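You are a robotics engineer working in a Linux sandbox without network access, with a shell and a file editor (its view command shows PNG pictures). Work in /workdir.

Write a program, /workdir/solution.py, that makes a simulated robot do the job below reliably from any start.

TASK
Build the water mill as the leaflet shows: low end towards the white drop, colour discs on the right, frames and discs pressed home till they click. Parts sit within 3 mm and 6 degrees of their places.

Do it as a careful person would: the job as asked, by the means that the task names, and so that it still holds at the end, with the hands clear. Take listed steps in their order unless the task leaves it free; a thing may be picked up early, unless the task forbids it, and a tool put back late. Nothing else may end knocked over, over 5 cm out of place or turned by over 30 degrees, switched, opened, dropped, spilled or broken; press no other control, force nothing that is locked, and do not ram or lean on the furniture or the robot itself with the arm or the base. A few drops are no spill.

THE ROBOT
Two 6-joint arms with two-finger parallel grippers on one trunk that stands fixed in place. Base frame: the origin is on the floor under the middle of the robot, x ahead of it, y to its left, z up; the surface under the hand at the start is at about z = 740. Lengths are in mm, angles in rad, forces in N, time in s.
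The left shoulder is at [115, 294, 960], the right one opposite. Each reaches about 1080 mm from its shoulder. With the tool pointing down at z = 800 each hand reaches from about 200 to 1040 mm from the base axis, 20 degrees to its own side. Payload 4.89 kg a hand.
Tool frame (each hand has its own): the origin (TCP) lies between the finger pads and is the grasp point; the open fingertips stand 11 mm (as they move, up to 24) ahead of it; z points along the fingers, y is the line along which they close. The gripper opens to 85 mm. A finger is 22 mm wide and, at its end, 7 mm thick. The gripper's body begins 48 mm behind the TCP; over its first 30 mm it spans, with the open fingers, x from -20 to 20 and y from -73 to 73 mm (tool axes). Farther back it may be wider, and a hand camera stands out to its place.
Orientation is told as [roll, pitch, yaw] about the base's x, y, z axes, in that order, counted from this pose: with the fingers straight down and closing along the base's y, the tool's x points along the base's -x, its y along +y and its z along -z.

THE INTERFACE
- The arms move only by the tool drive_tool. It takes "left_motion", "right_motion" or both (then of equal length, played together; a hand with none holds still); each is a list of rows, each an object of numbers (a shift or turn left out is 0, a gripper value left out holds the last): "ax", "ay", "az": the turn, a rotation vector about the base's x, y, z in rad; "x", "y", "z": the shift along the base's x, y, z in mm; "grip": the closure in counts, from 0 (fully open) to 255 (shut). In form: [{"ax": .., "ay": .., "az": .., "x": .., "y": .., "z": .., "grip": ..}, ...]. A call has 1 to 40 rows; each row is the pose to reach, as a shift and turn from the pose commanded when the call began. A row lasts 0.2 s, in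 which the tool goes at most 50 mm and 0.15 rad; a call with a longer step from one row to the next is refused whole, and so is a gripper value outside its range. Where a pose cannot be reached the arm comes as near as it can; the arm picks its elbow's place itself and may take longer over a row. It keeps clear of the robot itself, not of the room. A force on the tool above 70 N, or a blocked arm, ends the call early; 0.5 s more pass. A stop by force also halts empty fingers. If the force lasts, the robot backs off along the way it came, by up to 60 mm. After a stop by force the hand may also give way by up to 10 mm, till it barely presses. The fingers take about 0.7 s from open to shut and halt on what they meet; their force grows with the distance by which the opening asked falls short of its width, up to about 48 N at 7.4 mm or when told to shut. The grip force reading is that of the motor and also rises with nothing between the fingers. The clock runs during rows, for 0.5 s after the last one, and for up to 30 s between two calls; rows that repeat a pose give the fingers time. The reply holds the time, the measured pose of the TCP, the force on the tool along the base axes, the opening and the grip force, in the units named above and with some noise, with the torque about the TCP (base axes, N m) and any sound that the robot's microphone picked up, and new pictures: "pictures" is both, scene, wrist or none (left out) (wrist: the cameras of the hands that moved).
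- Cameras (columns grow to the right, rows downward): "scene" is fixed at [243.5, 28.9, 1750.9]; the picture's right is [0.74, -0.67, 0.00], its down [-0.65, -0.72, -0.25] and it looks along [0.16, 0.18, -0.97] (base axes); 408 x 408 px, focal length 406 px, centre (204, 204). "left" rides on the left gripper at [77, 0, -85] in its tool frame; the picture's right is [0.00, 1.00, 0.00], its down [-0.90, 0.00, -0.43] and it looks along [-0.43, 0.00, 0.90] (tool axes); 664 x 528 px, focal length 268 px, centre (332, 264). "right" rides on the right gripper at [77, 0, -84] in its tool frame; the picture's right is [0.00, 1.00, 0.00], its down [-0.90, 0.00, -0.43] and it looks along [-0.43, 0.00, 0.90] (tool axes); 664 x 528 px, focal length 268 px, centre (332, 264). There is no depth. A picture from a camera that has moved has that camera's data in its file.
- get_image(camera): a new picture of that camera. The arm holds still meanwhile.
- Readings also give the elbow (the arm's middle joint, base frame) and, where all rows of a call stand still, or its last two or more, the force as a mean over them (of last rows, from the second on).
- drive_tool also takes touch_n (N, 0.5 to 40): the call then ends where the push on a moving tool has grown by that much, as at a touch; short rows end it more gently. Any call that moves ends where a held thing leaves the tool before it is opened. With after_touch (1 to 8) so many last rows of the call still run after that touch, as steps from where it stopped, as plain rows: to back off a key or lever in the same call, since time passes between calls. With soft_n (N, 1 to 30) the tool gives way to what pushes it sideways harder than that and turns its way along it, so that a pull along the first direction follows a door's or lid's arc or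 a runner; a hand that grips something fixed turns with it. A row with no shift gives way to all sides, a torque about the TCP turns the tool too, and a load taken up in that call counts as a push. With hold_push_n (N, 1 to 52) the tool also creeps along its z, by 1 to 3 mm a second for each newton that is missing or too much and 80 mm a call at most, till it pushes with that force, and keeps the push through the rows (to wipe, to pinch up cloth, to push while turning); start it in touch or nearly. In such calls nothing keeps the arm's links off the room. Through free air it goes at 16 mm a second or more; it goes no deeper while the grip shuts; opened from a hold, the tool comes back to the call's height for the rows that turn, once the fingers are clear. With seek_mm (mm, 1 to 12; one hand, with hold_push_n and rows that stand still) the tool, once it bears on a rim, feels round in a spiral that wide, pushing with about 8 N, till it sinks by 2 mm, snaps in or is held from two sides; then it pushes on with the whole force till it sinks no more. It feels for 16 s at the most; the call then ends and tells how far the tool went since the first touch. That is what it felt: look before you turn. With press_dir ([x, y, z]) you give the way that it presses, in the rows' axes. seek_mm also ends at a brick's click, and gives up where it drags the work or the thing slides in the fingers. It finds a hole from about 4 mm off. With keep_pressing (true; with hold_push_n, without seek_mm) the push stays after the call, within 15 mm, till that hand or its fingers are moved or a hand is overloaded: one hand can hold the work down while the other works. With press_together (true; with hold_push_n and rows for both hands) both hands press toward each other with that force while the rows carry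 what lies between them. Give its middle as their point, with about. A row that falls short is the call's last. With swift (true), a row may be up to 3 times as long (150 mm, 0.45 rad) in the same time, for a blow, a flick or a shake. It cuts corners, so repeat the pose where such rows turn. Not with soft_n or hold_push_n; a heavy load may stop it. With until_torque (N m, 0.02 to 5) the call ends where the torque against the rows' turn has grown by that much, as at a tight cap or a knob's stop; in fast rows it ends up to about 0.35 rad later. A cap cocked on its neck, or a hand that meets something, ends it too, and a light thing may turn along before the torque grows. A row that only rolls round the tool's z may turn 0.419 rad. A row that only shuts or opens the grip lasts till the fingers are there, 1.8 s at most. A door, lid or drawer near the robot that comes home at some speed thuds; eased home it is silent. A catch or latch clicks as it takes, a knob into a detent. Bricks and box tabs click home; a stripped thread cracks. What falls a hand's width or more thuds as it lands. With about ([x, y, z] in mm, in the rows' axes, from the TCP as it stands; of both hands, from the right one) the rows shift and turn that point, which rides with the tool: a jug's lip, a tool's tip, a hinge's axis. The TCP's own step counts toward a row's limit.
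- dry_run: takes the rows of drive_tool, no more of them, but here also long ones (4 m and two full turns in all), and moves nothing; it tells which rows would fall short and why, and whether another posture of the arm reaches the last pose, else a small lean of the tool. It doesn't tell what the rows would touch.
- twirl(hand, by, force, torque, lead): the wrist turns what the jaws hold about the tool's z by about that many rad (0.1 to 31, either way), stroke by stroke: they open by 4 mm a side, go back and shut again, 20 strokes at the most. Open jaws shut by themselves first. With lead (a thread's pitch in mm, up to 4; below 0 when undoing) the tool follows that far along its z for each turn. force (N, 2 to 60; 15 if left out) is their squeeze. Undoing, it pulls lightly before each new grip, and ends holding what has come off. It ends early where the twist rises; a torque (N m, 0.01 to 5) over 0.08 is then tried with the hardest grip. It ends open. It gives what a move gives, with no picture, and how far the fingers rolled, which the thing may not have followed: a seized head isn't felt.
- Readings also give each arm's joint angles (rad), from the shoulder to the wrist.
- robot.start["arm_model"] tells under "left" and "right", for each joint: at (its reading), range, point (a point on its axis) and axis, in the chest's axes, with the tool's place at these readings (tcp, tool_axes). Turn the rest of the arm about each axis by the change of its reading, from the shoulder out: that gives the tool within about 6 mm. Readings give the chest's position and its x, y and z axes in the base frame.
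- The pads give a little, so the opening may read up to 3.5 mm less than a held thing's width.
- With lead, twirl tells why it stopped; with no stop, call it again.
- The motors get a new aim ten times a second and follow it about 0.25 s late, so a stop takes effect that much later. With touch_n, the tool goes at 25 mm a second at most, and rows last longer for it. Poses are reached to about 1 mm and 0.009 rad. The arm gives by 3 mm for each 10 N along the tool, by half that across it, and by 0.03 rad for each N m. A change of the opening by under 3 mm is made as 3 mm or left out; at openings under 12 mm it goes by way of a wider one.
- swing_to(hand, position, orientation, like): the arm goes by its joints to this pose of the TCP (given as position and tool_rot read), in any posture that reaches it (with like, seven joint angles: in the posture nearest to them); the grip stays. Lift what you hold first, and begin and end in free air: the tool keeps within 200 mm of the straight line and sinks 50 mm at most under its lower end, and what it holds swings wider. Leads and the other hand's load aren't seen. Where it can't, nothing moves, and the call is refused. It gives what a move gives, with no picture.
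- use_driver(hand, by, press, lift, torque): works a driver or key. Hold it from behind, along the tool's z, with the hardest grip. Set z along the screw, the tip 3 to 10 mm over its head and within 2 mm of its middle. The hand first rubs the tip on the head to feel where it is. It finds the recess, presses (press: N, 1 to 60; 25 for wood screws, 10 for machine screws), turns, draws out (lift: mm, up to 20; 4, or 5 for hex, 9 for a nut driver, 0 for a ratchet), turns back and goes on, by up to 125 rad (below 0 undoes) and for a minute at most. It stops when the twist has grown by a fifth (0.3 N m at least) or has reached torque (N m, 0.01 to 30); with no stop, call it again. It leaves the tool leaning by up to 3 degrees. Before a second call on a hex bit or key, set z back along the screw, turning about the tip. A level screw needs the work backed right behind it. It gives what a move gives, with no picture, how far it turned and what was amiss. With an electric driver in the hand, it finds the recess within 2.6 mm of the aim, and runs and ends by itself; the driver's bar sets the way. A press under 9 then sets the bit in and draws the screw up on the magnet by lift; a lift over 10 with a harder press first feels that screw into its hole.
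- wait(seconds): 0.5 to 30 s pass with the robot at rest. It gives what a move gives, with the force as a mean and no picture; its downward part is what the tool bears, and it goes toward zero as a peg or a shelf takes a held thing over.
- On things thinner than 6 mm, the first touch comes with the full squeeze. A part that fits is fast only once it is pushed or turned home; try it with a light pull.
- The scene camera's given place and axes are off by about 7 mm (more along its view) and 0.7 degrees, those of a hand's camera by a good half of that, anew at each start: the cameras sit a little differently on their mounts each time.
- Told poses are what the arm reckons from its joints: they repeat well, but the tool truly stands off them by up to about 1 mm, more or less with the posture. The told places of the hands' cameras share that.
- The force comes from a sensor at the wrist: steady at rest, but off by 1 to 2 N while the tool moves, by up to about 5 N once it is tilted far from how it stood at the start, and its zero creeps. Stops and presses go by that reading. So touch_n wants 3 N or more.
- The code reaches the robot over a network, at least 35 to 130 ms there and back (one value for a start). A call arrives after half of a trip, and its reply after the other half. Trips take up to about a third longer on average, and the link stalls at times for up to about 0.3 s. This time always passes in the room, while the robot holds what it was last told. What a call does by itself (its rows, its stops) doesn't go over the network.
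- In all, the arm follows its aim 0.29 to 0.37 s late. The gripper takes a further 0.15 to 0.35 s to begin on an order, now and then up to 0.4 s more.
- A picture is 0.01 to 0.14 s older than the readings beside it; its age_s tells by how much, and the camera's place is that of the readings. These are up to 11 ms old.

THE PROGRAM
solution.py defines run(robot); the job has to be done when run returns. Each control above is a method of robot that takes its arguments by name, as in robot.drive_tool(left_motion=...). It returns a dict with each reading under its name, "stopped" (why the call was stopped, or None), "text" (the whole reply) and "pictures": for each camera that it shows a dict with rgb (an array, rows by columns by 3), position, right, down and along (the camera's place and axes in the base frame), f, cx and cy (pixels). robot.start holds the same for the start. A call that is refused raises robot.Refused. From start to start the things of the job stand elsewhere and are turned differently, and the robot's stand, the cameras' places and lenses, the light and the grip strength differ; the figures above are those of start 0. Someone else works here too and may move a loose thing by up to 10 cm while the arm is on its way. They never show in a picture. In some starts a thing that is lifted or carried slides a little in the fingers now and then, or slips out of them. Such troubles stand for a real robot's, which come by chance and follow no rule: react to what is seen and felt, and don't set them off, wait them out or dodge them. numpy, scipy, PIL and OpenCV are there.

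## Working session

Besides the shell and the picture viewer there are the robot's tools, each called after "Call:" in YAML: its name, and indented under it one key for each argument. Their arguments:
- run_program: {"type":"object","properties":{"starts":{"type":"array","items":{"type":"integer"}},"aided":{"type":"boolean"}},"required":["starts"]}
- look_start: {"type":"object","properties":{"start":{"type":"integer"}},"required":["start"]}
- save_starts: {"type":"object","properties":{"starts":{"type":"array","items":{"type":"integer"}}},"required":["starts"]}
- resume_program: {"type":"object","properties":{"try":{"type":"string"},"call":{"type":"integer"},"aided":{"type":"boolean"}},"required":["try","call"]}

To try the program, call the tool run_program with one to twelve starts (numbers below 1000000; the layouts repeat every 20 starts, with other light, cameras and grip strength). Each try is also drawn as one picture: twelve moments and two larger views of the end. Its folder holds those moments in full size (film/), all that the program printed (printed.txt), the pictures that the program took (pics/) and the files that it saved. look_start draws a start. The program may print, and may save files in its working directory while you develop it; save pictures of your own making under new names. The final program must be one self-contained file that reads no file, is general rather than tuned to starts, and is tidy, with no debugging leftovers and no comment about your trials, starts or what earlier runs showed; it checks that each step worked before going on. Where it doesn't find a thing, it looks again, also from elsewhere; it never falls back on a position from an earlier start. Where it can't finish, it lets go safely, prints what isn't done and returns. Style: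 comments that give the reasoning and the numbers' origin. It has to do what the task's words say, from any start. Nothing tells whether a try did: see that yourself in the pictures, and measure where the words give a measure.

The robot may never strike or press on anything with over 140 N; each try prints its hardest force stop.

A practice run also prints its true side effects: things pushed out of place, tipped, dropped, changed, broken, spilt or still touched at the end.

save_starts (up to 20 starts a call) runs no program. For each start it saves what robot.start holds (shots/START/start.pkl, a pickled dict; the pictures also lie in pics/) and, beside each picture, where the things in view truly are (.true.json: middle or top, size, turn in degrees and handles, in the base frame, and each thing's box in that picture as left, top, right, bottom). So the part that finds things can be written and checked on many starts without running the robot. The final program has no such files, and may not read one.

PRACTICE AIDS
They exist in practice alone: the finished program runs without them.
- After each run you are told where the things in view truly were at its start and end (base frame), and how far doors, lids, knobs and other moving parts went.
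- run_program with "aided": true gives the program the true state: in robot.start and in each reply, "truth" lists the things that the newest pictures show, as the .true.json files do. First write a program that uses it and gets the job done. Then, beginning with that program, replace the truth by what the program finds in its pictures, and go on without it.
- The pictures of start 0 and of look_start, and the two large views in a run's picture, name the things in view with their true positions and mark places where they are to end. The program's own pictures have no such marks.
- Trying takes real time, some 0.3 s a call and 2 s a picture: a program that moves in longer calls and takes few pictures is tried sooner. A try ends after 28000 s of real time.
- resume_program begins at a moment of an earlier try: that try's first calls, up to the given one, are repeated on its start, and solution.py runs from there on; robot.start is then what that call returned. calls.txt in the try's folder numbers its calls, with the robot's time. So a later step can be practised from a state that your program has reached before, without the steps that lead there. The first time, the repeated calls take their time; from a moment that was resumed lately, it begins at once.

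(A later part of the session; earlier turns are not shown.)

```bash
cd /workdir && cat src/20_shapes.py src/55_grips.py
```

```text
# -------------------------------------------------------------------- shapes

class Shape:
    """A solid made of convex pieces, with points sampled along its edges.

    A piece is (corners, colour, radius of its edges); one without a radius hides
    what is behind it, but its edges are not looked for. `blocks` are a few convex
    hulls that cover the solid, for keeping the arms clear of it. Only a shape
    with a main `colour` can be searched for. A round one has an `axis` (0 to 2).
    """

    def __init__(self, name, pieces, colour=None, blocks=None, spacing=2.5, axis=None):
        self.name, self.colour, self.axis = name, colour, axis
        self.pieces = [corners for corners, _, _ in pieces]
        self.planes = [faces(corners) for corners in self.pieces]
        self.tints = np.array([tint for _, tint, _ in pieces] + ["nothing"])
        self.centres = np.array([corners.mean(0) for corners in self.pieces])
        self.radii = np.array([norm(c - c.mean(0), axis=1).max() for c in self.pieces])
        self.blocks = [faces(corners) for corners in blocks] if blocks else self.planes
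        self.corners = np.vstack(self.pieces)
        self.middle = (self.corners.min(0) + self.corners.max(0)) / 2
        self.radius = norm(self.corners - self.middle, axis=1).max()
        if colour:
            self._sample_edges(pieces, spacing)
            self._sample_inside([c for c, tint, radius in pieces if tint == colour and radius is not None])
            self.skin = spread(np.vstack([self.corners, self.points]), 70)
            # What makes up its patch of colour in a picture: all but a wheel's axle.
            self.patch_tints = (colour, "white") if colour == "pie" else (colour,)
            patch = np.vstack([c for c, tint, _ in pieces if tint in self.patch_tints])
            self.patch_points = np.vstack([spread(patch[ConvexHull(patch).vertices], 32), spread(self.inside, 16)])

    def _sample_edges(self, pieces, spacing):
        rows, colours = [], []
        for k, (corners, colour, radius) in enumerate(pieces):
            if radius is None:
                continue
            hull = ConvexHull(corners)
            for i, j in itertools.product(range(len(hull.simplices)), range(3)):
                other = hull.neighbors[i, j]
                n1, n2 = hull.equations[i, :3], hull.equations[other, :3]
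                if other < i or n1 @ n2 > 0.9999:
                    continue
                a, b = corners[np.delete(hull.simplices[i], j)]
                count = max(1, int(norm(b - a) / spacing))
                for t in (np.arange(count) + 0.5) / count:
                    rows.append(np.r_[a + t * (b - a), unit(b - a), n1, n2,
                                      radius * (n1 @ n2 < 0.85), k])
                    colours.append(colour)
        rows = np.array(rows)
        points, n1, n2, radius = rows[:, :3], rows[:, 6:9], rows[:, 9:12], rows[:, 12:13]
        cosine = (n1 * n2).sum(1, keepdims=True)
        # An edge where two pieces join is no edge of the solid.
        real = np.ones(len(rows), bool)
        for a, b in ((n1, n2), (n2, n1)):
            probe = points + 0.15 * a - 0.1 * unit(b - cosine * a)
            for k, planes in enumerate(self.planes):
                inside = (probe @ planes[:, :3].T + planes[:, 3] < 0).all(1)
                real &= ~inside | (rows[:, 13] == k)
        # A rounded edge is kept as the axis of its rounding.
        self.points = (points - radius * (n1 + n2) / (1 + cosine))[real]
        self.tangents, self.n1, self.n2 = rows[real, 3:6], n1[real], n2[real]
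        self.rounding, self.colours = radius[real], np.array(colours)[real]

    def _sample_inside(self, pieces):
        """Points in the solid's main colour, most of them close to its edges."""
        rng = np.random.default_rng(0)
        near_edges = (self.points - 0.7 * unit(self.n1 + self.n2))[self.colours == self.colour]
        corners = np.vstack(pieces)
        between = corners[rng.integers(len(corners), size=(2000, 2))]
        share = rng.random((2000, 1))
        between = between[:, 0] * share + between[:, 1] * (1 - share)
        solid = np.any([(between @ p[:, :3].T + p[:, 3] < 0).all(1) for p in self.planes], axis=0)
        self.inside = np.vstack([rng.permutation(near_edges)[:70], between[solid][:30]])

    def depth(self, eye, rays, shrink=0.0):
        """For each ray the t at which eye + t * ray first meets the solid, and its colour there."""
        first, piece = np.full(len(rays), np.inf), np.full(len(rays), -1)
        towards = self.centres - eye
        miss = (towards ** 2).sum(1) - (unit(rays) @ towards.T) ** 2
        near = miss < self.radii ** 2
        for k in np.flatnonzero(near.any(0)):
            planes, i = self.planes[k], np.flatnonzero(near[:, k])
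            slope = rays[i] @ planes[:, :3].T
            with np.errstate(divide="ignore", invalid="ignore"):
                t = -(planes[:, :3] @ eye + planes[:, 3] + shrink) / slope
            enter = np.where(slope < 0, t, 0).max(1)
            leave = np.where(slope >= 0, t, np.inf).min(1)
            hit = (enter < leave) & (enter < first[i])
            first[i[hit]], piece[i[hit]] = enter[hit], k
        return first, self.tints[piece]


def ring(outer, inner, low, high, colour, radius):
    """The pieces of a wall between two outlines."""
    return [(prism([outer[i - 1], outer[i], inner[i], inner[i - 1]], 2, low, high), colour, radius)
            for i in range(len(outer))]


def well(centre, outer, inner, low, high, colour):
    """The four walls round a rectangular hole, given by half sizes."""
    (a, b), (c, d) = outer, inner
    walls = [box(-a, a, -b, -d, low, high), box(-a, a, d, b, low, high),
             box(-a, -c, -d, d, low, high), box(c, a, -d, d, low, high)]
    return [(wall + [*centre, 0], colour, 0.3) for wall in walls]


def pan(half_x, half_y, wall, floor, top):
    """Blocks for a floor with a rim; the floor's lies 1.5 mm low, for fingers to work close to it."""
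    walls = well((0, 0), (half_x, half_y), (half_x - wall, half_y - wall), 0, top, None)
    return [corners for corners, _, _ in walls] + [box(-half_x, half_x, -half_y, half_y, 0, floor - 1.5)]


# The sizes below were measured on the parts, by fitting these models to close
# pictures from several sides. The mill's axes are the basin's: x runs from the
# white drop to the high end, so "right", seen from the drop, is -y.
SLOT_X, SLOT_Y = 12.0, 52.0         # middles of the two slots
BASIN_FLOOR, SLOT_FLOOR, SLOT_TOP = 3.0, 8.0, 25.0
DROP_X = -88.0                      # middle of the white drop
FRAME_TOP = 160.0
NOTCHES = [(-52.0, 62.6, 85.0), (18.0, 138.0, FRAME_TOP)]   # x, floor, top; lower one first
RACK_Y = (-28.5, 28.5)
PIN_X, PIN_TOP = 55.0, 174.0
WHEEL_RADIUS, WHEEL_HALF = 38.0, 22.4
AXLE_RADIUS, LONG_END, SHORT_END = 5.0, -78.0, 60.0
DISC_RADIUS, DISC_THICK, DISC_BORE = 24.0, 16.0, 13.0
HOLE_X, COLLAR_X, COLLAR_TOP = 35.0, -25.0, 55.7            # in the bridge
HOPPER_TOP, HOPPER_NECK = 72.0, 17.4
STRAINER_SEAT, TAB_TOP = 56.0, 36.0                         # in the hopper; of the strainer


def basin_shape():
    pieces = [(prism(rounded(113, 98, 23), 2, 0, BASIN_FLOOR), "blue", None)]
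    for y in (-SLOT_Y, SLOT_Y):
        pieces += well((SLOT_X, y), (80.8, 11.6), (75.5, 6.4), BASIN_FLOOR, SLOT_TOP, "blue")
    drop = np.vstack([circle(9.2, 16, (-90, 0)), [(-70.3, 0)]])
    pieces.append((prism(drop, 2, BASIN_FLOOR + 0.1, BASIN_FLOOR + 0.4), "white", 0))
    outer, inner = rounded(115, 100, 25), rounded(113, 98, 23)
    pieces += ring(outer, inner, 19, 21, "blue", 0.5) + ring(outer, inner, BASIN_FLOOR, 19, "blue", None)
    blocks = [box(SLOT_X - 81, SLOT_X + 81, y - 12, y + 12, 0, SLOT_TOP) for y in (-SLOT_Y, SLOT_Y)]
    return Shape("basin", pieces, "blue", blocks + pan(115, 100, 8, BASIN_FLOOR, 21))


def frame_pieces():
    """Origin in the middle of the foot, low end at -x; cut into upright strips."""
    (low_x, low_floor, low), (high_x, high_floor, top) = NOTCHES
    half, bevel = 5.7, 3.6
    a, b, c, d = low_x - half, low_x + half, high_x - half, high_x + half
    strips = [[(-75, low - 4), (-71, low), (a - bevel, low), (a, low - bevel)],
              [(a, low_floor), (b, low_floor)],
              [(b, low - bevel), (b + bevel, low), (-30, low)],
              [(-30, low), (-14, 110)],
              [(-14, top - 2.5), (-11.5, top), (c - bevel, top), (c, top - bevel)],
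              [(c, high_floor), (d, high_floor)],
              [(d, top - bevel), (d + bevel, top), (72.5, top), (75, top - 2.5)]]
    pieces = [(prism([(s[0][0], 0), *s, (s[-1][0], 0)], 1, -6, 6), "green", 0.8) for s in strips]
    return pieces + [(prism(circle(3.8, 16, (PIN_X, 0)), 2, top - 1, PIN_TOP), "green", 1.5)]


def wheel_shape():
    """Origin in the middle, the axle along y with its long end at -y."""
    plate, inner = circle(WHEEL_RADIUS, 48), WHEEL_HALF - 3.2
    hub, axle = prism(circle(8, 24), 1, -45, 45), prism(circle(AXLE_RADIUS, 24), 1, LONG_END, SHORT_END)
    pieces = [(prism(plate, 1, -WHEEL_HALF, -inner), "red", 0.5),
              (prism(plate, 1, inner, WHEEL_HALF), "red", 0.5),
              (prism(circle(WHEEL_RADIUS - 4, 16), 1, 0.5 - inner, inner - 0.5), "red", None),
              (hub, "red", 0.5), (axle, "white", 0.8)]
    blocks = [prism(circle(WHEEL_RADIUS, 12), 1, -WHEEL_HALF, WHEEL_HALF),
              box(-8, 8, LONG_END, SHORT_END, -8, 8)]
    return Shape("wheel", pieces, "red", blocks, spacing=2.0, axis=1)


def disc_shape():
    """Origin in the middle of the back, the coloured face towards +z."""
    pieces = [(prism(circle(DISC_RADIUS, 48), 2, 0, DISC_THICK), "white", 0.8),
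              (prism(circle(22, 48), 2, DISC_THICK + 0.2, DISC_THICK + 0.3), "pie", 0)]
    return Shape("disc", pieces, "pie", [prism(circle(DISC_RADIUS, 24), 2, 0, DISC_THICK)], axis=2)


def bridge_shape():
    """Origin between the soles of the rails, the deck towards -x."""
    pieces = [(box(-47, 7, -62, 62, 35.5, 41.5), "yellow", 0.3)]
    for y in (-SLOT_Y, SLOT_Y):
        pieces.append((box(-37, 47, y - 10, y + 10, 0, 18), "yellow", 0.4))
        pieces.append((prism([(-37, 18), (28, 18), (7, 35.5), (-37, 35.5)], 1, y - 5, y + 5), "yellow", None))
    pieces += well((COLLAR_X, 0), (17, 17), (10.7, 10.7), 41.5, COLLAR_TOP, "yellow")
    return Shape("bridge", pieces, "yellow", spacing=2.0)


def hopper_shape():
    """Origin at the end of the spout, the long side along y. Its inner edges show poorly."""
    rim, skin, inner = (rounded(28 - depth, 50 - depth, 5 - depth) for depth in (0, 0.3, 2))
    funnel = np.vstack([np.insert(rim, 2, 54, axis=1), np.insert(rounded(11.5, 10.6, 1), 2, HOPPER_NECK, axis=1)])
    pieces = ring(rim, skin, 54, HOPPER_TOP, "orange", 1) + ring(skin, inner, 54, HOPPER_TOP, "orange", None)
    spout = box(-10, 10, -10, 10, 0, HOPPER_NECK)
    pieces += [(funnel, "orange", 0), (spout, "orange", None)]
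    walls = [corners for corners, _, _ in well((0, 0), (28, 50), (26, 48), 54, HOPPER_TOP, "orange")]
    return Shape("hopper", pieces, "orange", walls + [funnel, spout], spacing=2.0)


def strainer_shape():
    """Origin under the middle of the plate, the long side along y."""
    plate, tab = prism(rounded(24.5, 46.5, 4), 2, 0, 4), box(-13, 13, -7, 7, 4, TAB_TOP)
    holes = [(prism(circle(2, 8, centre), 2, 4.16, 4.2), "hole", 0)
             for centre in itertools.product((-15, -5, 5, 15), (-38, -27, -16, 16, 27, 38))]
    return Shape("strainer", [(plate, "white", 0.3), (tab, "white", None)] + holes, "white", [plate, tab], spacing=2.0)


def tray_shape():
    outer, inner = rounded(150, 128, 12), rounded(145, 123, 7)
    pieces = ring(outer, inner, 0, 18, "wood", 1.5) + [(prism(inner, 2, 0, 5), "wood", None)]
    return Shape("tray", pieces, "wood", pan(155, 132, 10, 5, 19), spacing=6.0)


BASIN, TRAY, FRAME = basin_shape(), tray_shape(), Shape("frame", frame_pieces(), "green")
WHEEL, DISC, BRIDGE = wheel_shape(), disc_shape(), bridge_shape()
HOPPER, STRAINER = hopper_shape(), strainer_shape()

# The wooden stands on the trays, each in the axes of what it holds.
RACK = Shape("rack", [(box(-84, 84, -49, 49, -4, 16), "wood", None)])
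CHOCKS = Shape("chocks", [(box(-24, 24, -30, 30, -42, -33), "wood", None)])
SOCKET = Shape("socket", [(box(-20, 20, -20, 20, -3, 16), "wood", None)])
# In the rack one frame hides the other, so they are sought as one.
FRAME_PAIR = Shape("frames", [(corners + [0, y, 0], *rest) for y in RACK_Y for corners, *rest in frame_pieces()]
                   + [(RACK.corners, "wood", None)], "green")


class Thing:
    """A shape at a pose T.

    `level` tells that it stands as it was laid out, `fast` that it has clicked home.
    """

    def __init__(self, shape, T, level=True):
        self.shape, self.T, self.level, self.fast = shape, T, level, False

    @property
    def place(self):
        return self.T[:3, 3]

    @property
    def middle(self):
        return apply(self.T, self.shape.middle)

    def blocks(self):
        back = inv(self.T)
        return [planes @ back for planes in self.shape.blocks]


# --------------------------------------------------------- grips and places

class Grip:
    """The tool's pose T in a part's axes, the width held, and the openings to come and go with."""

    def __init__(self, tip, axes, width, opening, parting):
        self.T = shift(*tip) @ axes @ shift(z=-tip_ahead(width))
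        self.width, self.opening, self.parting = width, opening, parting

    def balls(self):
        return gripper_balls(self.T, self.opening)


HORNS = ((-1.7, FRAME_TOP, 26.4), (50.2, FRAME_TOP, 51.3), (-67.2, NOTCHES[0][2], 17.3))   # x, top, width


def frame_grips(leans=(55, 50, 45, 40, 35, 30, 25, 62, 70, 80, 90, 12, 0), horns=HORNS[:2]):
    """By a horn beside the upper notch, one finger in the notch.

    The wall behind the rack leaves the wrist no room for a grip by the faces. The
    front horn is above the frame's centre of mass. Only a finger's last 10 mm are
    thin enough for the notch, and only close to the horn, so the hand is set
    0.85 mm off the horn's middle, 8 mm beyond its top corner. The more the tool
    leans, the further the pads reach down the horn: 12 mm at 55 degrees, the most
    at which it still passes over the other frame. The rest are for fallen frames.
    """
    grips = []
    for (x, top, width), lean, side in itertools.product(horns, leans, (1, -1)):
        axes = leaning(lean, 90 * side)
        # The pads stay off the notch's floor and short of the far face, the holders off the near one.
        lower = np.interp(lean, (55, 66, 105, 135), (3, 6, 6.9, 2.1))
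        depth = np.interp(lean, (90, 135), (7.8, -1.2))
        tip = apply(shift(x, -6 * side, top - 2) @ axes, (lower, 0, depth))
        # Between 25 and 45 degrees, a camera on top would see the frame edge on.
        for spin in (180, 0) if lean > 45 else (0, 180):
            grips.append(Grip(tip, axes @ spun("z", spin), width, width + 3.1, width + 3.1))
    return grips


def wheel_grips():
    """By the side plates, the fingertips 4 mm short of the hub."""
    return [Grip(apply(axes, (0, 0, -12)), axes, 2 * WHEEL_HALF, 62, 54)
            for spin in (0, 180) for lean in (0, 15, -15, 30, -30, 42, -42)
            for axes in [leaning(lean, 0, spin)]]


def disc_grips(leans=(55, 61, 49, 42, 35, 28), side=np.eye(4)):
    """By the rim, the fingers' lowest corners 1 mm above the tray.

    The more the tool leans here, the more upright it is once the disc is turned
    on edge. The camera is on the upper side, where it looks at the face.
    """
    grips = []
    for lean, towards in itertools.product(leans, sorted(range(-90, 270, 15), key=lambda a: abs(a - 90))):
        axes = side @ spun("z", towards) @ shift(2, 0, 1) @ leaning(lean, 0, 180)
        grips.append(Grip(apply(axes, (11, 0, 0)), pose(axes=axes[:3, :3]), 2 * DISC_RADIUS, 64, 60))
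    return grips


def block_grips(x, y, floor, towards, width, spare=16):
    """Across an upright block or wall, the fingers' lowest corners just above `floor`."""
    return [Grip((x, y, floor + 11 * abs(np.sin(np.radians(lean)))), leaning(lean, towards, spin),
                 width, width + spare, width + 12)
            for lean in (0, 12, -12, 24, -24, 36, -36, 48, -48, 60, -60) for spin in (0, 180)]


def pinches(point, closing, width):
    """From all round a closing direction (a turn of y), the fingertips 6 mm beyond a point."""
    return [Grip(apply(shift(*point) @ axes, (0, 0, 6)), axes, width, width + 16, width + 14)
            for angle in range(0, 360, 15) for spin in (0, 180)
            for axes in [closing @ spun("y", angle) @ spun("z", spin)]]


@functools.cache
def spare_grips(shape):
    """Grips that cannot put a part into the mill, but can lift it or hold it for the other hand."""
    x, y, z, both = spun("z", 90), np.eye(4), spun("x", 90), (1, -1)
    spots = {FRAME: [((a, 0, b), y, 12) for a, b in ((57, 70), (0, 18), (57, 18), (-57, 18), (57, 120))],
             WHEEL: [((0, -62, 0), x, 10)] + [((0, s * 35, 0), x, 16) for s in both],       # axle, hubs
             DISC: [(apply(T, (16, 0, 8)), T @ z, DISC_THICK) for a in range(0, 360, 45) for T in [spun("z", a)]],
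             BRIDGE: [((a, s * SLOT_Y, 9), y, 20) for s in both for a in (-25, 35)]         # rails
             + [((-20, s * b, 38.5), x, 54) for s in both for b in (0, 50)]                 # deck
             + [((-15, s * 54, 20.75), z, 41.5) for s in both],                             # sides
             HOPPER: [((0, 0, 8), x, 20), ((0, 0, 8), y, 20)] + [((0, s * 38, 62), x, 56) for s in both],
             STRAINER: [((0, 0, 27), y, 14), ((0, 0, 27), x, 26)] + [((0, b, 2), x, 49) for b in (-36, 0, 36)]}
    grips = [grip for spot in spots[shape] for grip in pinches(*spot)]
    if shape is FRAME:
        grips += frame_grips((105, 120, 135)) + frame_grips((90, 70, 105, 120, 135), HORNS[2:])
        # Last of all by the pin, which the fingers can get at from all round.
        grips += [Grip(apply(shift(PIN_X, 0, FRAME_TOP + 12.5) @ axes, (0, 0, 6)), axes, 7.6, 22, 20)
                  for lean in (90, 70) for towards in range(0, 360, 15) for spin in (0, 180)
                  for axes in [leaning(lean, towards, spin)]]
    elif shape is DISC:
        grips += disc_grips((0, 15)) + disc_grips((45, 55, 30, 0), shift(z=DISC_THICK) @ spun("x", 180))
    itself = Obstacles(shape.blocks)
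    return [grip for grip in grips if itself.distance(grip.balls) > -2.5]


def rests(shape):
    """The ways in which a part may be set down on a flat place, the upright one first."""
    if shape is DISC:
        return [np.eye(4)] + [spun("x", 90) @ spun("z", angle) for angle in range(0, 360, 15)]
    if shape is HOPPER:     # it lies on a face of its funnel
        return [spun("x", 53.5), spun("x", -53.5), spun("y", 71.6), spun("y", -71.6)]
    if shape in (BRIDGE, STRAINER):
        return [np.eye(4)] + [spun(axis, angle) for axis in "xy" for angle in (90, -90)]
    return [np.eye(4)]


class Place:
    """Where a part goes in the mill's axes, and how.

    `goals` are the poses that are all the same to the mill. The part comes from
    the direction `way` and may first meet the mill `entry` mm before its goal.
    """

    def __init__(self, name, shape, grips, goals, entry, way=UP):
        self.name, self.shape, self.grips = name, shape, grips
        self.goals, self.entry, self.way = goals, entry, np.array(way, float)
        self.exit = UP * 45 if self.way @ UP else self.way * 25 + UP * 15     # for the open hand
        self.clicks = shape in (FRAME, DISC)
        self.thing, self.presses = None, 0


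def leaflet():
    """The places of the parts, in the leaflet's order."""
    def turns(T, axis, degrees):
        return [T @ spun(axis, angle) for angle in range(0, 360, degrees)]

    slots = [shift(SLOT_X, y, SLOT_FLOOR) for y in (SLOT_Y, -SLOT_Y)]
    axles = [shift(SLOT_X + x, 0, SLOT_FLOOR + floor + AXLE_RADIUS) for x, floor, _ in NOTCHES]
    bridge = shift(SLOT_X + PIN_X - HOLE_X, 0, SLOT_FLOOR + FRAME_TOP)
    hopper = bridge @ shift(COLLAR_X, 0, COLLAR_TOP - HOPPER_NECK)
    places = [Place(f"{which} frame", FRAME, frame_grips(), slots, SLOT_TOP - SLOT_FLOOR)
              for which in ("first", "second")]
    places += [Place(f"{which} wheel", WHEEL, wheel_grips(), turns(axle, "y", 15), top - floor + 3)
               for which, axle, (_, floor, top) in zip(("lower", "upper"), axles, NOTCHES)]
    places += [Place(f"{which} disc", DISC, disc_grips(),
                     turns(axle @ shift(y=LONG_END + DISC_BORE) @ spun("x", 90), "z", 15), DISC_BORE, (0, -1, 0))
               for which, axle in zip(("lower", "upper"), axles)]
    by_collar = block_grips(COLLAR_X, 0, 43, 0, 34) + block_grips(COLLAR_X, 0, 43, 90, 34)
    by_rim = block_grips(0, 0, HOPPER_TOP - 16, 90, 56)
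    for x, y, towards in ((0, 49, 0), (0, -49, 0), (27, 0, 90), (-27, 0, 90)):
        by_rim += block_grips(x, y, HOPPER_TOP - 15, towards, 2)
    by_tab = block_grips(0, 0, TAB_TOP - 22, 0, 14, 20) + block_grips(0, 0, TAB_TOP - 18, 90, 26)
    return places + [
        Place("bridge", BRIDGE, by_collar, [bridge], PIN_TOP - FRAME_TOP),
        Place("hopper", HOPPER, by_rim, turns(hopper, "z", 180), HOPPER_NECK),
        Place("strainer", STRAINER, by_tab, turns(hopper @ shift(z=STRAINER_SEAT), "z", 180),
              HOPPER_TOP - STRAINER_SEAT)]
```

```bash
cd /workdir && grep -h "RECOGNISED" runs/041_start*/log.txt runs/03[5-9]*/log.txt runs/040*/log.txt | cut -c1-170 | head -50; ls runs/041_start53 | tr '\n' ' ' | cut -c1-2500; cat dev/mock.py | head -120
```

```text
   RECOGNISED frame 3 views near [606. 518. 798.] [563.6 502.9 748.4] [0.22 0.19 1.23]
   RECOGNISED frame 3 views near [606. 518. 798.] [564.7 446.6 748.5] [0.47 0.18 1.27]
   RECOGNISED disc 3 views near [412. 410. 753.] [412.3 407.6 743.7] [  -0.     -2.69 -164.23]
   RECOGNISED bridge 3 views near [554. 344. 781.] [567.3 361.3 744.4] [-0.17 -0.12 93.91]
   RECOGNISED disc 3 views near [397. 157. 753.] None
   RECOGNISED disc 3 views near [360. 323. 753.] None
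   RECOGNISED disc 3 views near [500. -79. 753.] None
   RECOGNISED disc 3 views near [397. 165. 753.] None
   RECOGNISED disc 3 views near [361. 323. 753.] None
   RECOGNISED disc 3 views near [500. -79. 753.] None
   RECOGNISED disc 3 views near [398. 162. 753.] None
   RECOGNISED disc 3 views near [362. 322. 753.] None
   RECOGNISED disc 3 views near [499. -81. 753.] None
   RECOGNISED disc 3 views near [396. 161. 753.] None
   RECOGNISED disc 3 views near [361. 323. 753.] None
   RECOGNISED disc 3 views near [499. -81. 753.] None
   RECOGNISED disc 3 views near [396. 158. 753.] None
   RECOGNISED disc 3 views near [362. 323. 753.] None
   RECOGNISED disc 3 views near [499. -80. 753.] None
   RECOGNISED disc 3 views near [397. 159. 753.] None
   RECOGNISED disc 3 views near [362. 323. 753.] None
   RECOGNISED disc 0 views near [945.   9. 753.] None
   RECOGNISED disc 3 views near [398. 162. 753.] None
   RECOGNISED disc 3 views near [362. 323. 753.] None
   RECOGNISED disc 3 views near [500. -79. 753.] None
   RECOGNISED disc 3 views near [397. 151. 753.] None
   RECOGNISED disc 3 views near [362. 323. 753.] None
   RECOGNISED disc 3 views near [497. -81. 753.] None
   RECOGNISED disc 3 views near [397. 159. 753.] None
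   RECOGNISED disc 3 views near [362. 323. 753.] None
   RECOGNISED disc 3 views near [498. -80. 753.] None
   RECOGNISED disc 3 views near [397. 154. 753.] None
   RECOGNISED disc 3 views near [361. 323. 753.] None
   RECOGNISED disc 3 views near [500. -79. 753.] None
   RECOGNISED disc 3 views near [397. 155. 753.] None
   RECOGNISED disc 3 views near [360. 323. 753.] None
   RECOGNISED disc 3 views near [499. -80. 753.] None
   RECOGNISED frame 3 views near [787. 746. 798.] [755.9 704.7 747.4] [ 0.27 -0.07 -0.2 ]
   RECOGNISED strainer 3 views near [ 370. -154.  767.] [ 369.9 -172.4  745.2] [ 0.03 -0.87  3.85]
   RECOGNISED strainer 3 views near [ 303. -161.  767.] [ 307.3 -178.5  745.8] [  -0.      1.06 -178.42]
   RECOGNISED hopper 3 views near [657. 364. 983.] [631.6 363.6 946. ] [ 0.22  2.7  -1.31]
   RECOGNISED disc 3 views near [376. 325. 753.] [375.3 323.6 745.3] [  -0.02   -2.74 -161.85]
   RECOGNISED frame 3 views near [524. 275. 798.] [525.  209.2 766.3] [-71.04  -0.22  -0.39]
   RECOGNISED frame 3 views near [544.  22. 798.] [546.3 -48.3 753.7] [-82.07   2.65 -17.5 ]
   RECOGNISED frame 3 views near [545.  22. 798.] [546.9 -49.1 753.6] [-82.07   2.59 -17.6 ]
   RECOGNISED frame 3 views near [545.  21. 798.] [546.8 -49.1 753.8] [-82.09   2.62 -17.51]
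   RECOGNISED frame 3 views near [545.  21. 798.] [547.4 -49.3 753.5] [-82.07   2.52 -17.46]
   RECOGNISED frame 3 views near [462. 316. 798.] [464.9 274.  783.9] [-93.51 -12.76  11.22]
calls.txt cp_015.pkl cp_040.pkl cp_051.pkl cp_070.pkl cp_083.pkl cp_102.pkl cp_120.pkl cp_142.pkl cp_159.pkl cp_231.pkl cp_269.pkl cp_307.pkl cp_345.pkl cp_383.pkl cp_411.pkl cp_449.pkl cp_487.pkl cp_525.pkl cp_563.pkl cp_601.pkl film film.png fit_015.jpg fit_020.jpg fit_027.jpg fit_029.jpg fit_032.jpg fit_034.jpg fit_037.jpg fit_040.jpg fit_051.jpg fit_055.jpg fit_062.jpg fit_064.jpg fit_067.jpg fit_070.jpg fit_083.jpg fit_087.jpg fit_094.jpg fit_096.jpg fit_099.jpg fit_102.jpg fit_105.jpg fit_112.jpg fit_114.jpg fit_117.jpg fit_120.jpg fit_124.jpg fit_132.jpg fit_134.jpg fit_137.jpg fit_139.jpg fit_142.jpg fit_162.jpg fit_165.jpg fit_168.jpg fit_176.jpg fit_178.jpg fit_181.jpg fit_183.jpg fit_186.jpg fit_193.jpg fit_202.jpg fit_231.jpg fit_240.jpg fit_269.jpg fit_278.jpg fit_307.jpg fit_316.jpg fit_345.jpg fit_354.jpg fit_383.jpg fit_392.jpg fit_411.jpg fit_420.jpg fit_449.jpg fit_458.jpg fit_487.jpg fit_496.jpg fit_525.jpg fit_534.jpg fit_563.jpg fit_572.jpg fit_601.jpg log.txt pics printed.txt solution.py view_006.pkl view_009.pkl view_012.pkl view_015.pkl view_020.pkl view_027.pkl view_029.pkl view_032.pkl view_034.pkl view_037.pkl view_040.pkl view_051.pkl view_055.pkl view_062.pkl view_064.pkl view_067.pkl view_070.pkl view_083.pkl view_087.pkl view_094.pkl view_096.pkl view_099.pkl view_102.pkl view_105.pkl view_112.pkl view_114.pkl view_117.pkl view_120.pkl view_124.pkl view_132.pkl view_134.pkl view_137.pkl view_139.pkl view_142.pkl view_162.pkl view_165.pkl view_168.pkl view_176.pkl view_178.pkl view_181.pkl view_183.pkl view_186.pkl view_190.pkl view_193.pkl view_196.pkl view_199.pkl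 view_202.pkl view_205.pkl view_208.pkl view_212.pkl view_215.pkl view_218.pkl view_221.pkl view_224.pkl view_227.pkl view_231.pkl view_234.pkl view_237.pkl view_240.pkl view_243.pkl view_246.pkl view_250.pkl view_253.pkl view_256.pkl view_259.pkl view_262.pkl view_265.pkl view_269.pkl view_272.pkl view_275.pkl view_278.pkl view_281.pkl view_284.pkl view_288.pkl view_291.pkl view_294.pkl view_297.pkl view_300.pkl view_303.pkl view_307.pkl view_310.pkl view_313.pkl view_316.pkl view_319.pkl view_322.pkl view_326.pkl view_329.pkl view_332.pkl view_335.pkl view_338.pkl view_341.pkl view_345.pkl view_348.pkl view_351.pkl view_354.pkl view_357.pkl view_360.pkl view_364.pkl view_367.pkl view_370.pkl view_373.pkl view_376.pkl view_379.pkl view_383.pkl view_386.pkl view_389.pkl view_392.pkl view_395.pkl view_398.pkl view_402.pkl view_405.pkl view_408.pkl view_411.pkl view_4
# offline reach check: perfect robot, true things
exec(open('/workdir/dev/lib.py').read())
_fit=fit
def fit(views,*a,**k): return _fit(views,*a,**k) if views else None
class Fake:
    class Refused(Exception): pass
    def __init__(s,st): s.start=st
class Mock(Job):
    def reachable(s,hand,poses): return True
    def drive(s,paths,grip=None,**o):
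        for h,p in paths.items():
            if not h.can_follow([h.aim]+list(p)): s.log.append('!follow')
            if h.load: s.high=max(s.high,max(apply(T@h.hold,h.load.shape.skin)[:,2].min() for T in p)-TABLE)
            h.T=h.aim=p[-1]; s.rowcount+=len(p)
            if grip is not None: h.opening=grip if grip or not s.width else s.width
            if h.load: h.load.T=h.T@h.hold
        s.clicks+=1
        return {'stopped':None}
    def look(s,h): return 1
    def measure(s,h,*a,**k): pass
    def refind(s,v,t): return True
    def misplaced(s,*a): return False
    def fit_mill(s,*a): return True
    def look_round(s,p,d,c=3,u=None):
        v=super().look_round(p,d,c,u); s.log.append(f'v{len(v)}'); return []
    def examine(s,shape,p,f): s.log.append('turned'); s.things.append(s.cur); s.cur.T=righted(shape,s.cur.T); return s.cur
    def usable(s,hand,thing,grips,T=None):
        for g in super().usable(hand,thing,grips,T):
            if T is None: s.width=g[0].width
            yield g
    def take(s,hand,thing,grips,*a):
        s.cur=thing; s.high=0
        g=super().take(hand,thing,grips,*a); s.width=0; s.log.append(('R' if hand is s.right else '')+(f'g{s.place.grips.index(g)}' if g in s.place.grips else f'spare(w{g.width})' if g else 'none')); return g
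    def fit_in(s,*a): super().fit_in(*a); s.log.append(f'h{s.high:.0f}')
    def feel(s,h,goal,force,*a):
        s.drive({h:[shift(z=5*(force==4))@goal]}); return a==(1.5,)
    def poke(s,hand,p,w,t):
        s.clicks=0; T=super().poke(hand,p,w,t); s.log.append('-' if T is None else f'{hand.name[0]}{np.degrees(np.arccos(-T[2,2])):.0f}'); return T
def truth(n):
    out={}
    for f in glob.glob(f'/workdir/shots/{n}/pics/*.true.json'):
        for t in json.load(open(f))['things']: out[(t['name'],tuple(t['centre']))]=t
    return list(out.values())
def setup(n):
    st=pickle.load(open(f'/workdir/shots/{n}/start.pkl','rb')); j=Mock(Fake(st)); j.log=[]; j.width=0; j.rowcount=0; j.high=0
    for t in true_things(truth(n)):
        if t.shape is DISC: t.T=shift(*t.place)
        j.things.append(t)
    fr=sorted(j.loose(FRAME),key=lambda t:t.place[1])
    if sum(t.shape is TRAY for t in j.things)<2: j.things.append(Thing(TRAY,fr[0].T@shift(-47,-35,-9)))
    j.basin=[t for t in j.things if t.shape is BASIN][0]; j.mill=[j.basin]
    for t in j.things:
        if t.shape is TRAY: j.trays[1 if t.place[1]>j.basin.place[1] else -1]=t
    for t in j.loose(WHEEL): t.T=shift(*t.place)@spun('z',heading(j.trays[-1].T))@shift(y=9)
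    j.things+=[Thing(STANDS[t.shape],t.T) for t in j.loose(WHEEL,HOPPER)]+[Thing(RACK,fr[0].T@shift(y=28.5))]
    j.furnish(); return j
def do(j,place):
    j.place=place; j.log.append('|')
    while not j.is_done(place): j.build(place)
if __name__=='__main__':
    for n in map(int,sys.argv[1:]) if sys.argv[1:] else range(20):
        j=setup(n); t0=time.time()
        if j.missing(): j.log.append(f'(missing {len(j.missing())})')
        try:
            j.park(j.right)
            for place in j.places: do(j,place)
            j.log.append('|'); j.look_round(apply(j.basin.T,(0,0,170)),330); j.park(j.left)
        except Trouble as e: j.log.append(f'FAIL {place.name}: {e!r}')
        print(n,' '.join(j.log).replace(' | ','|'),j.rowcount,f'{time.time()-t0:.0f}s',flush=True)
```

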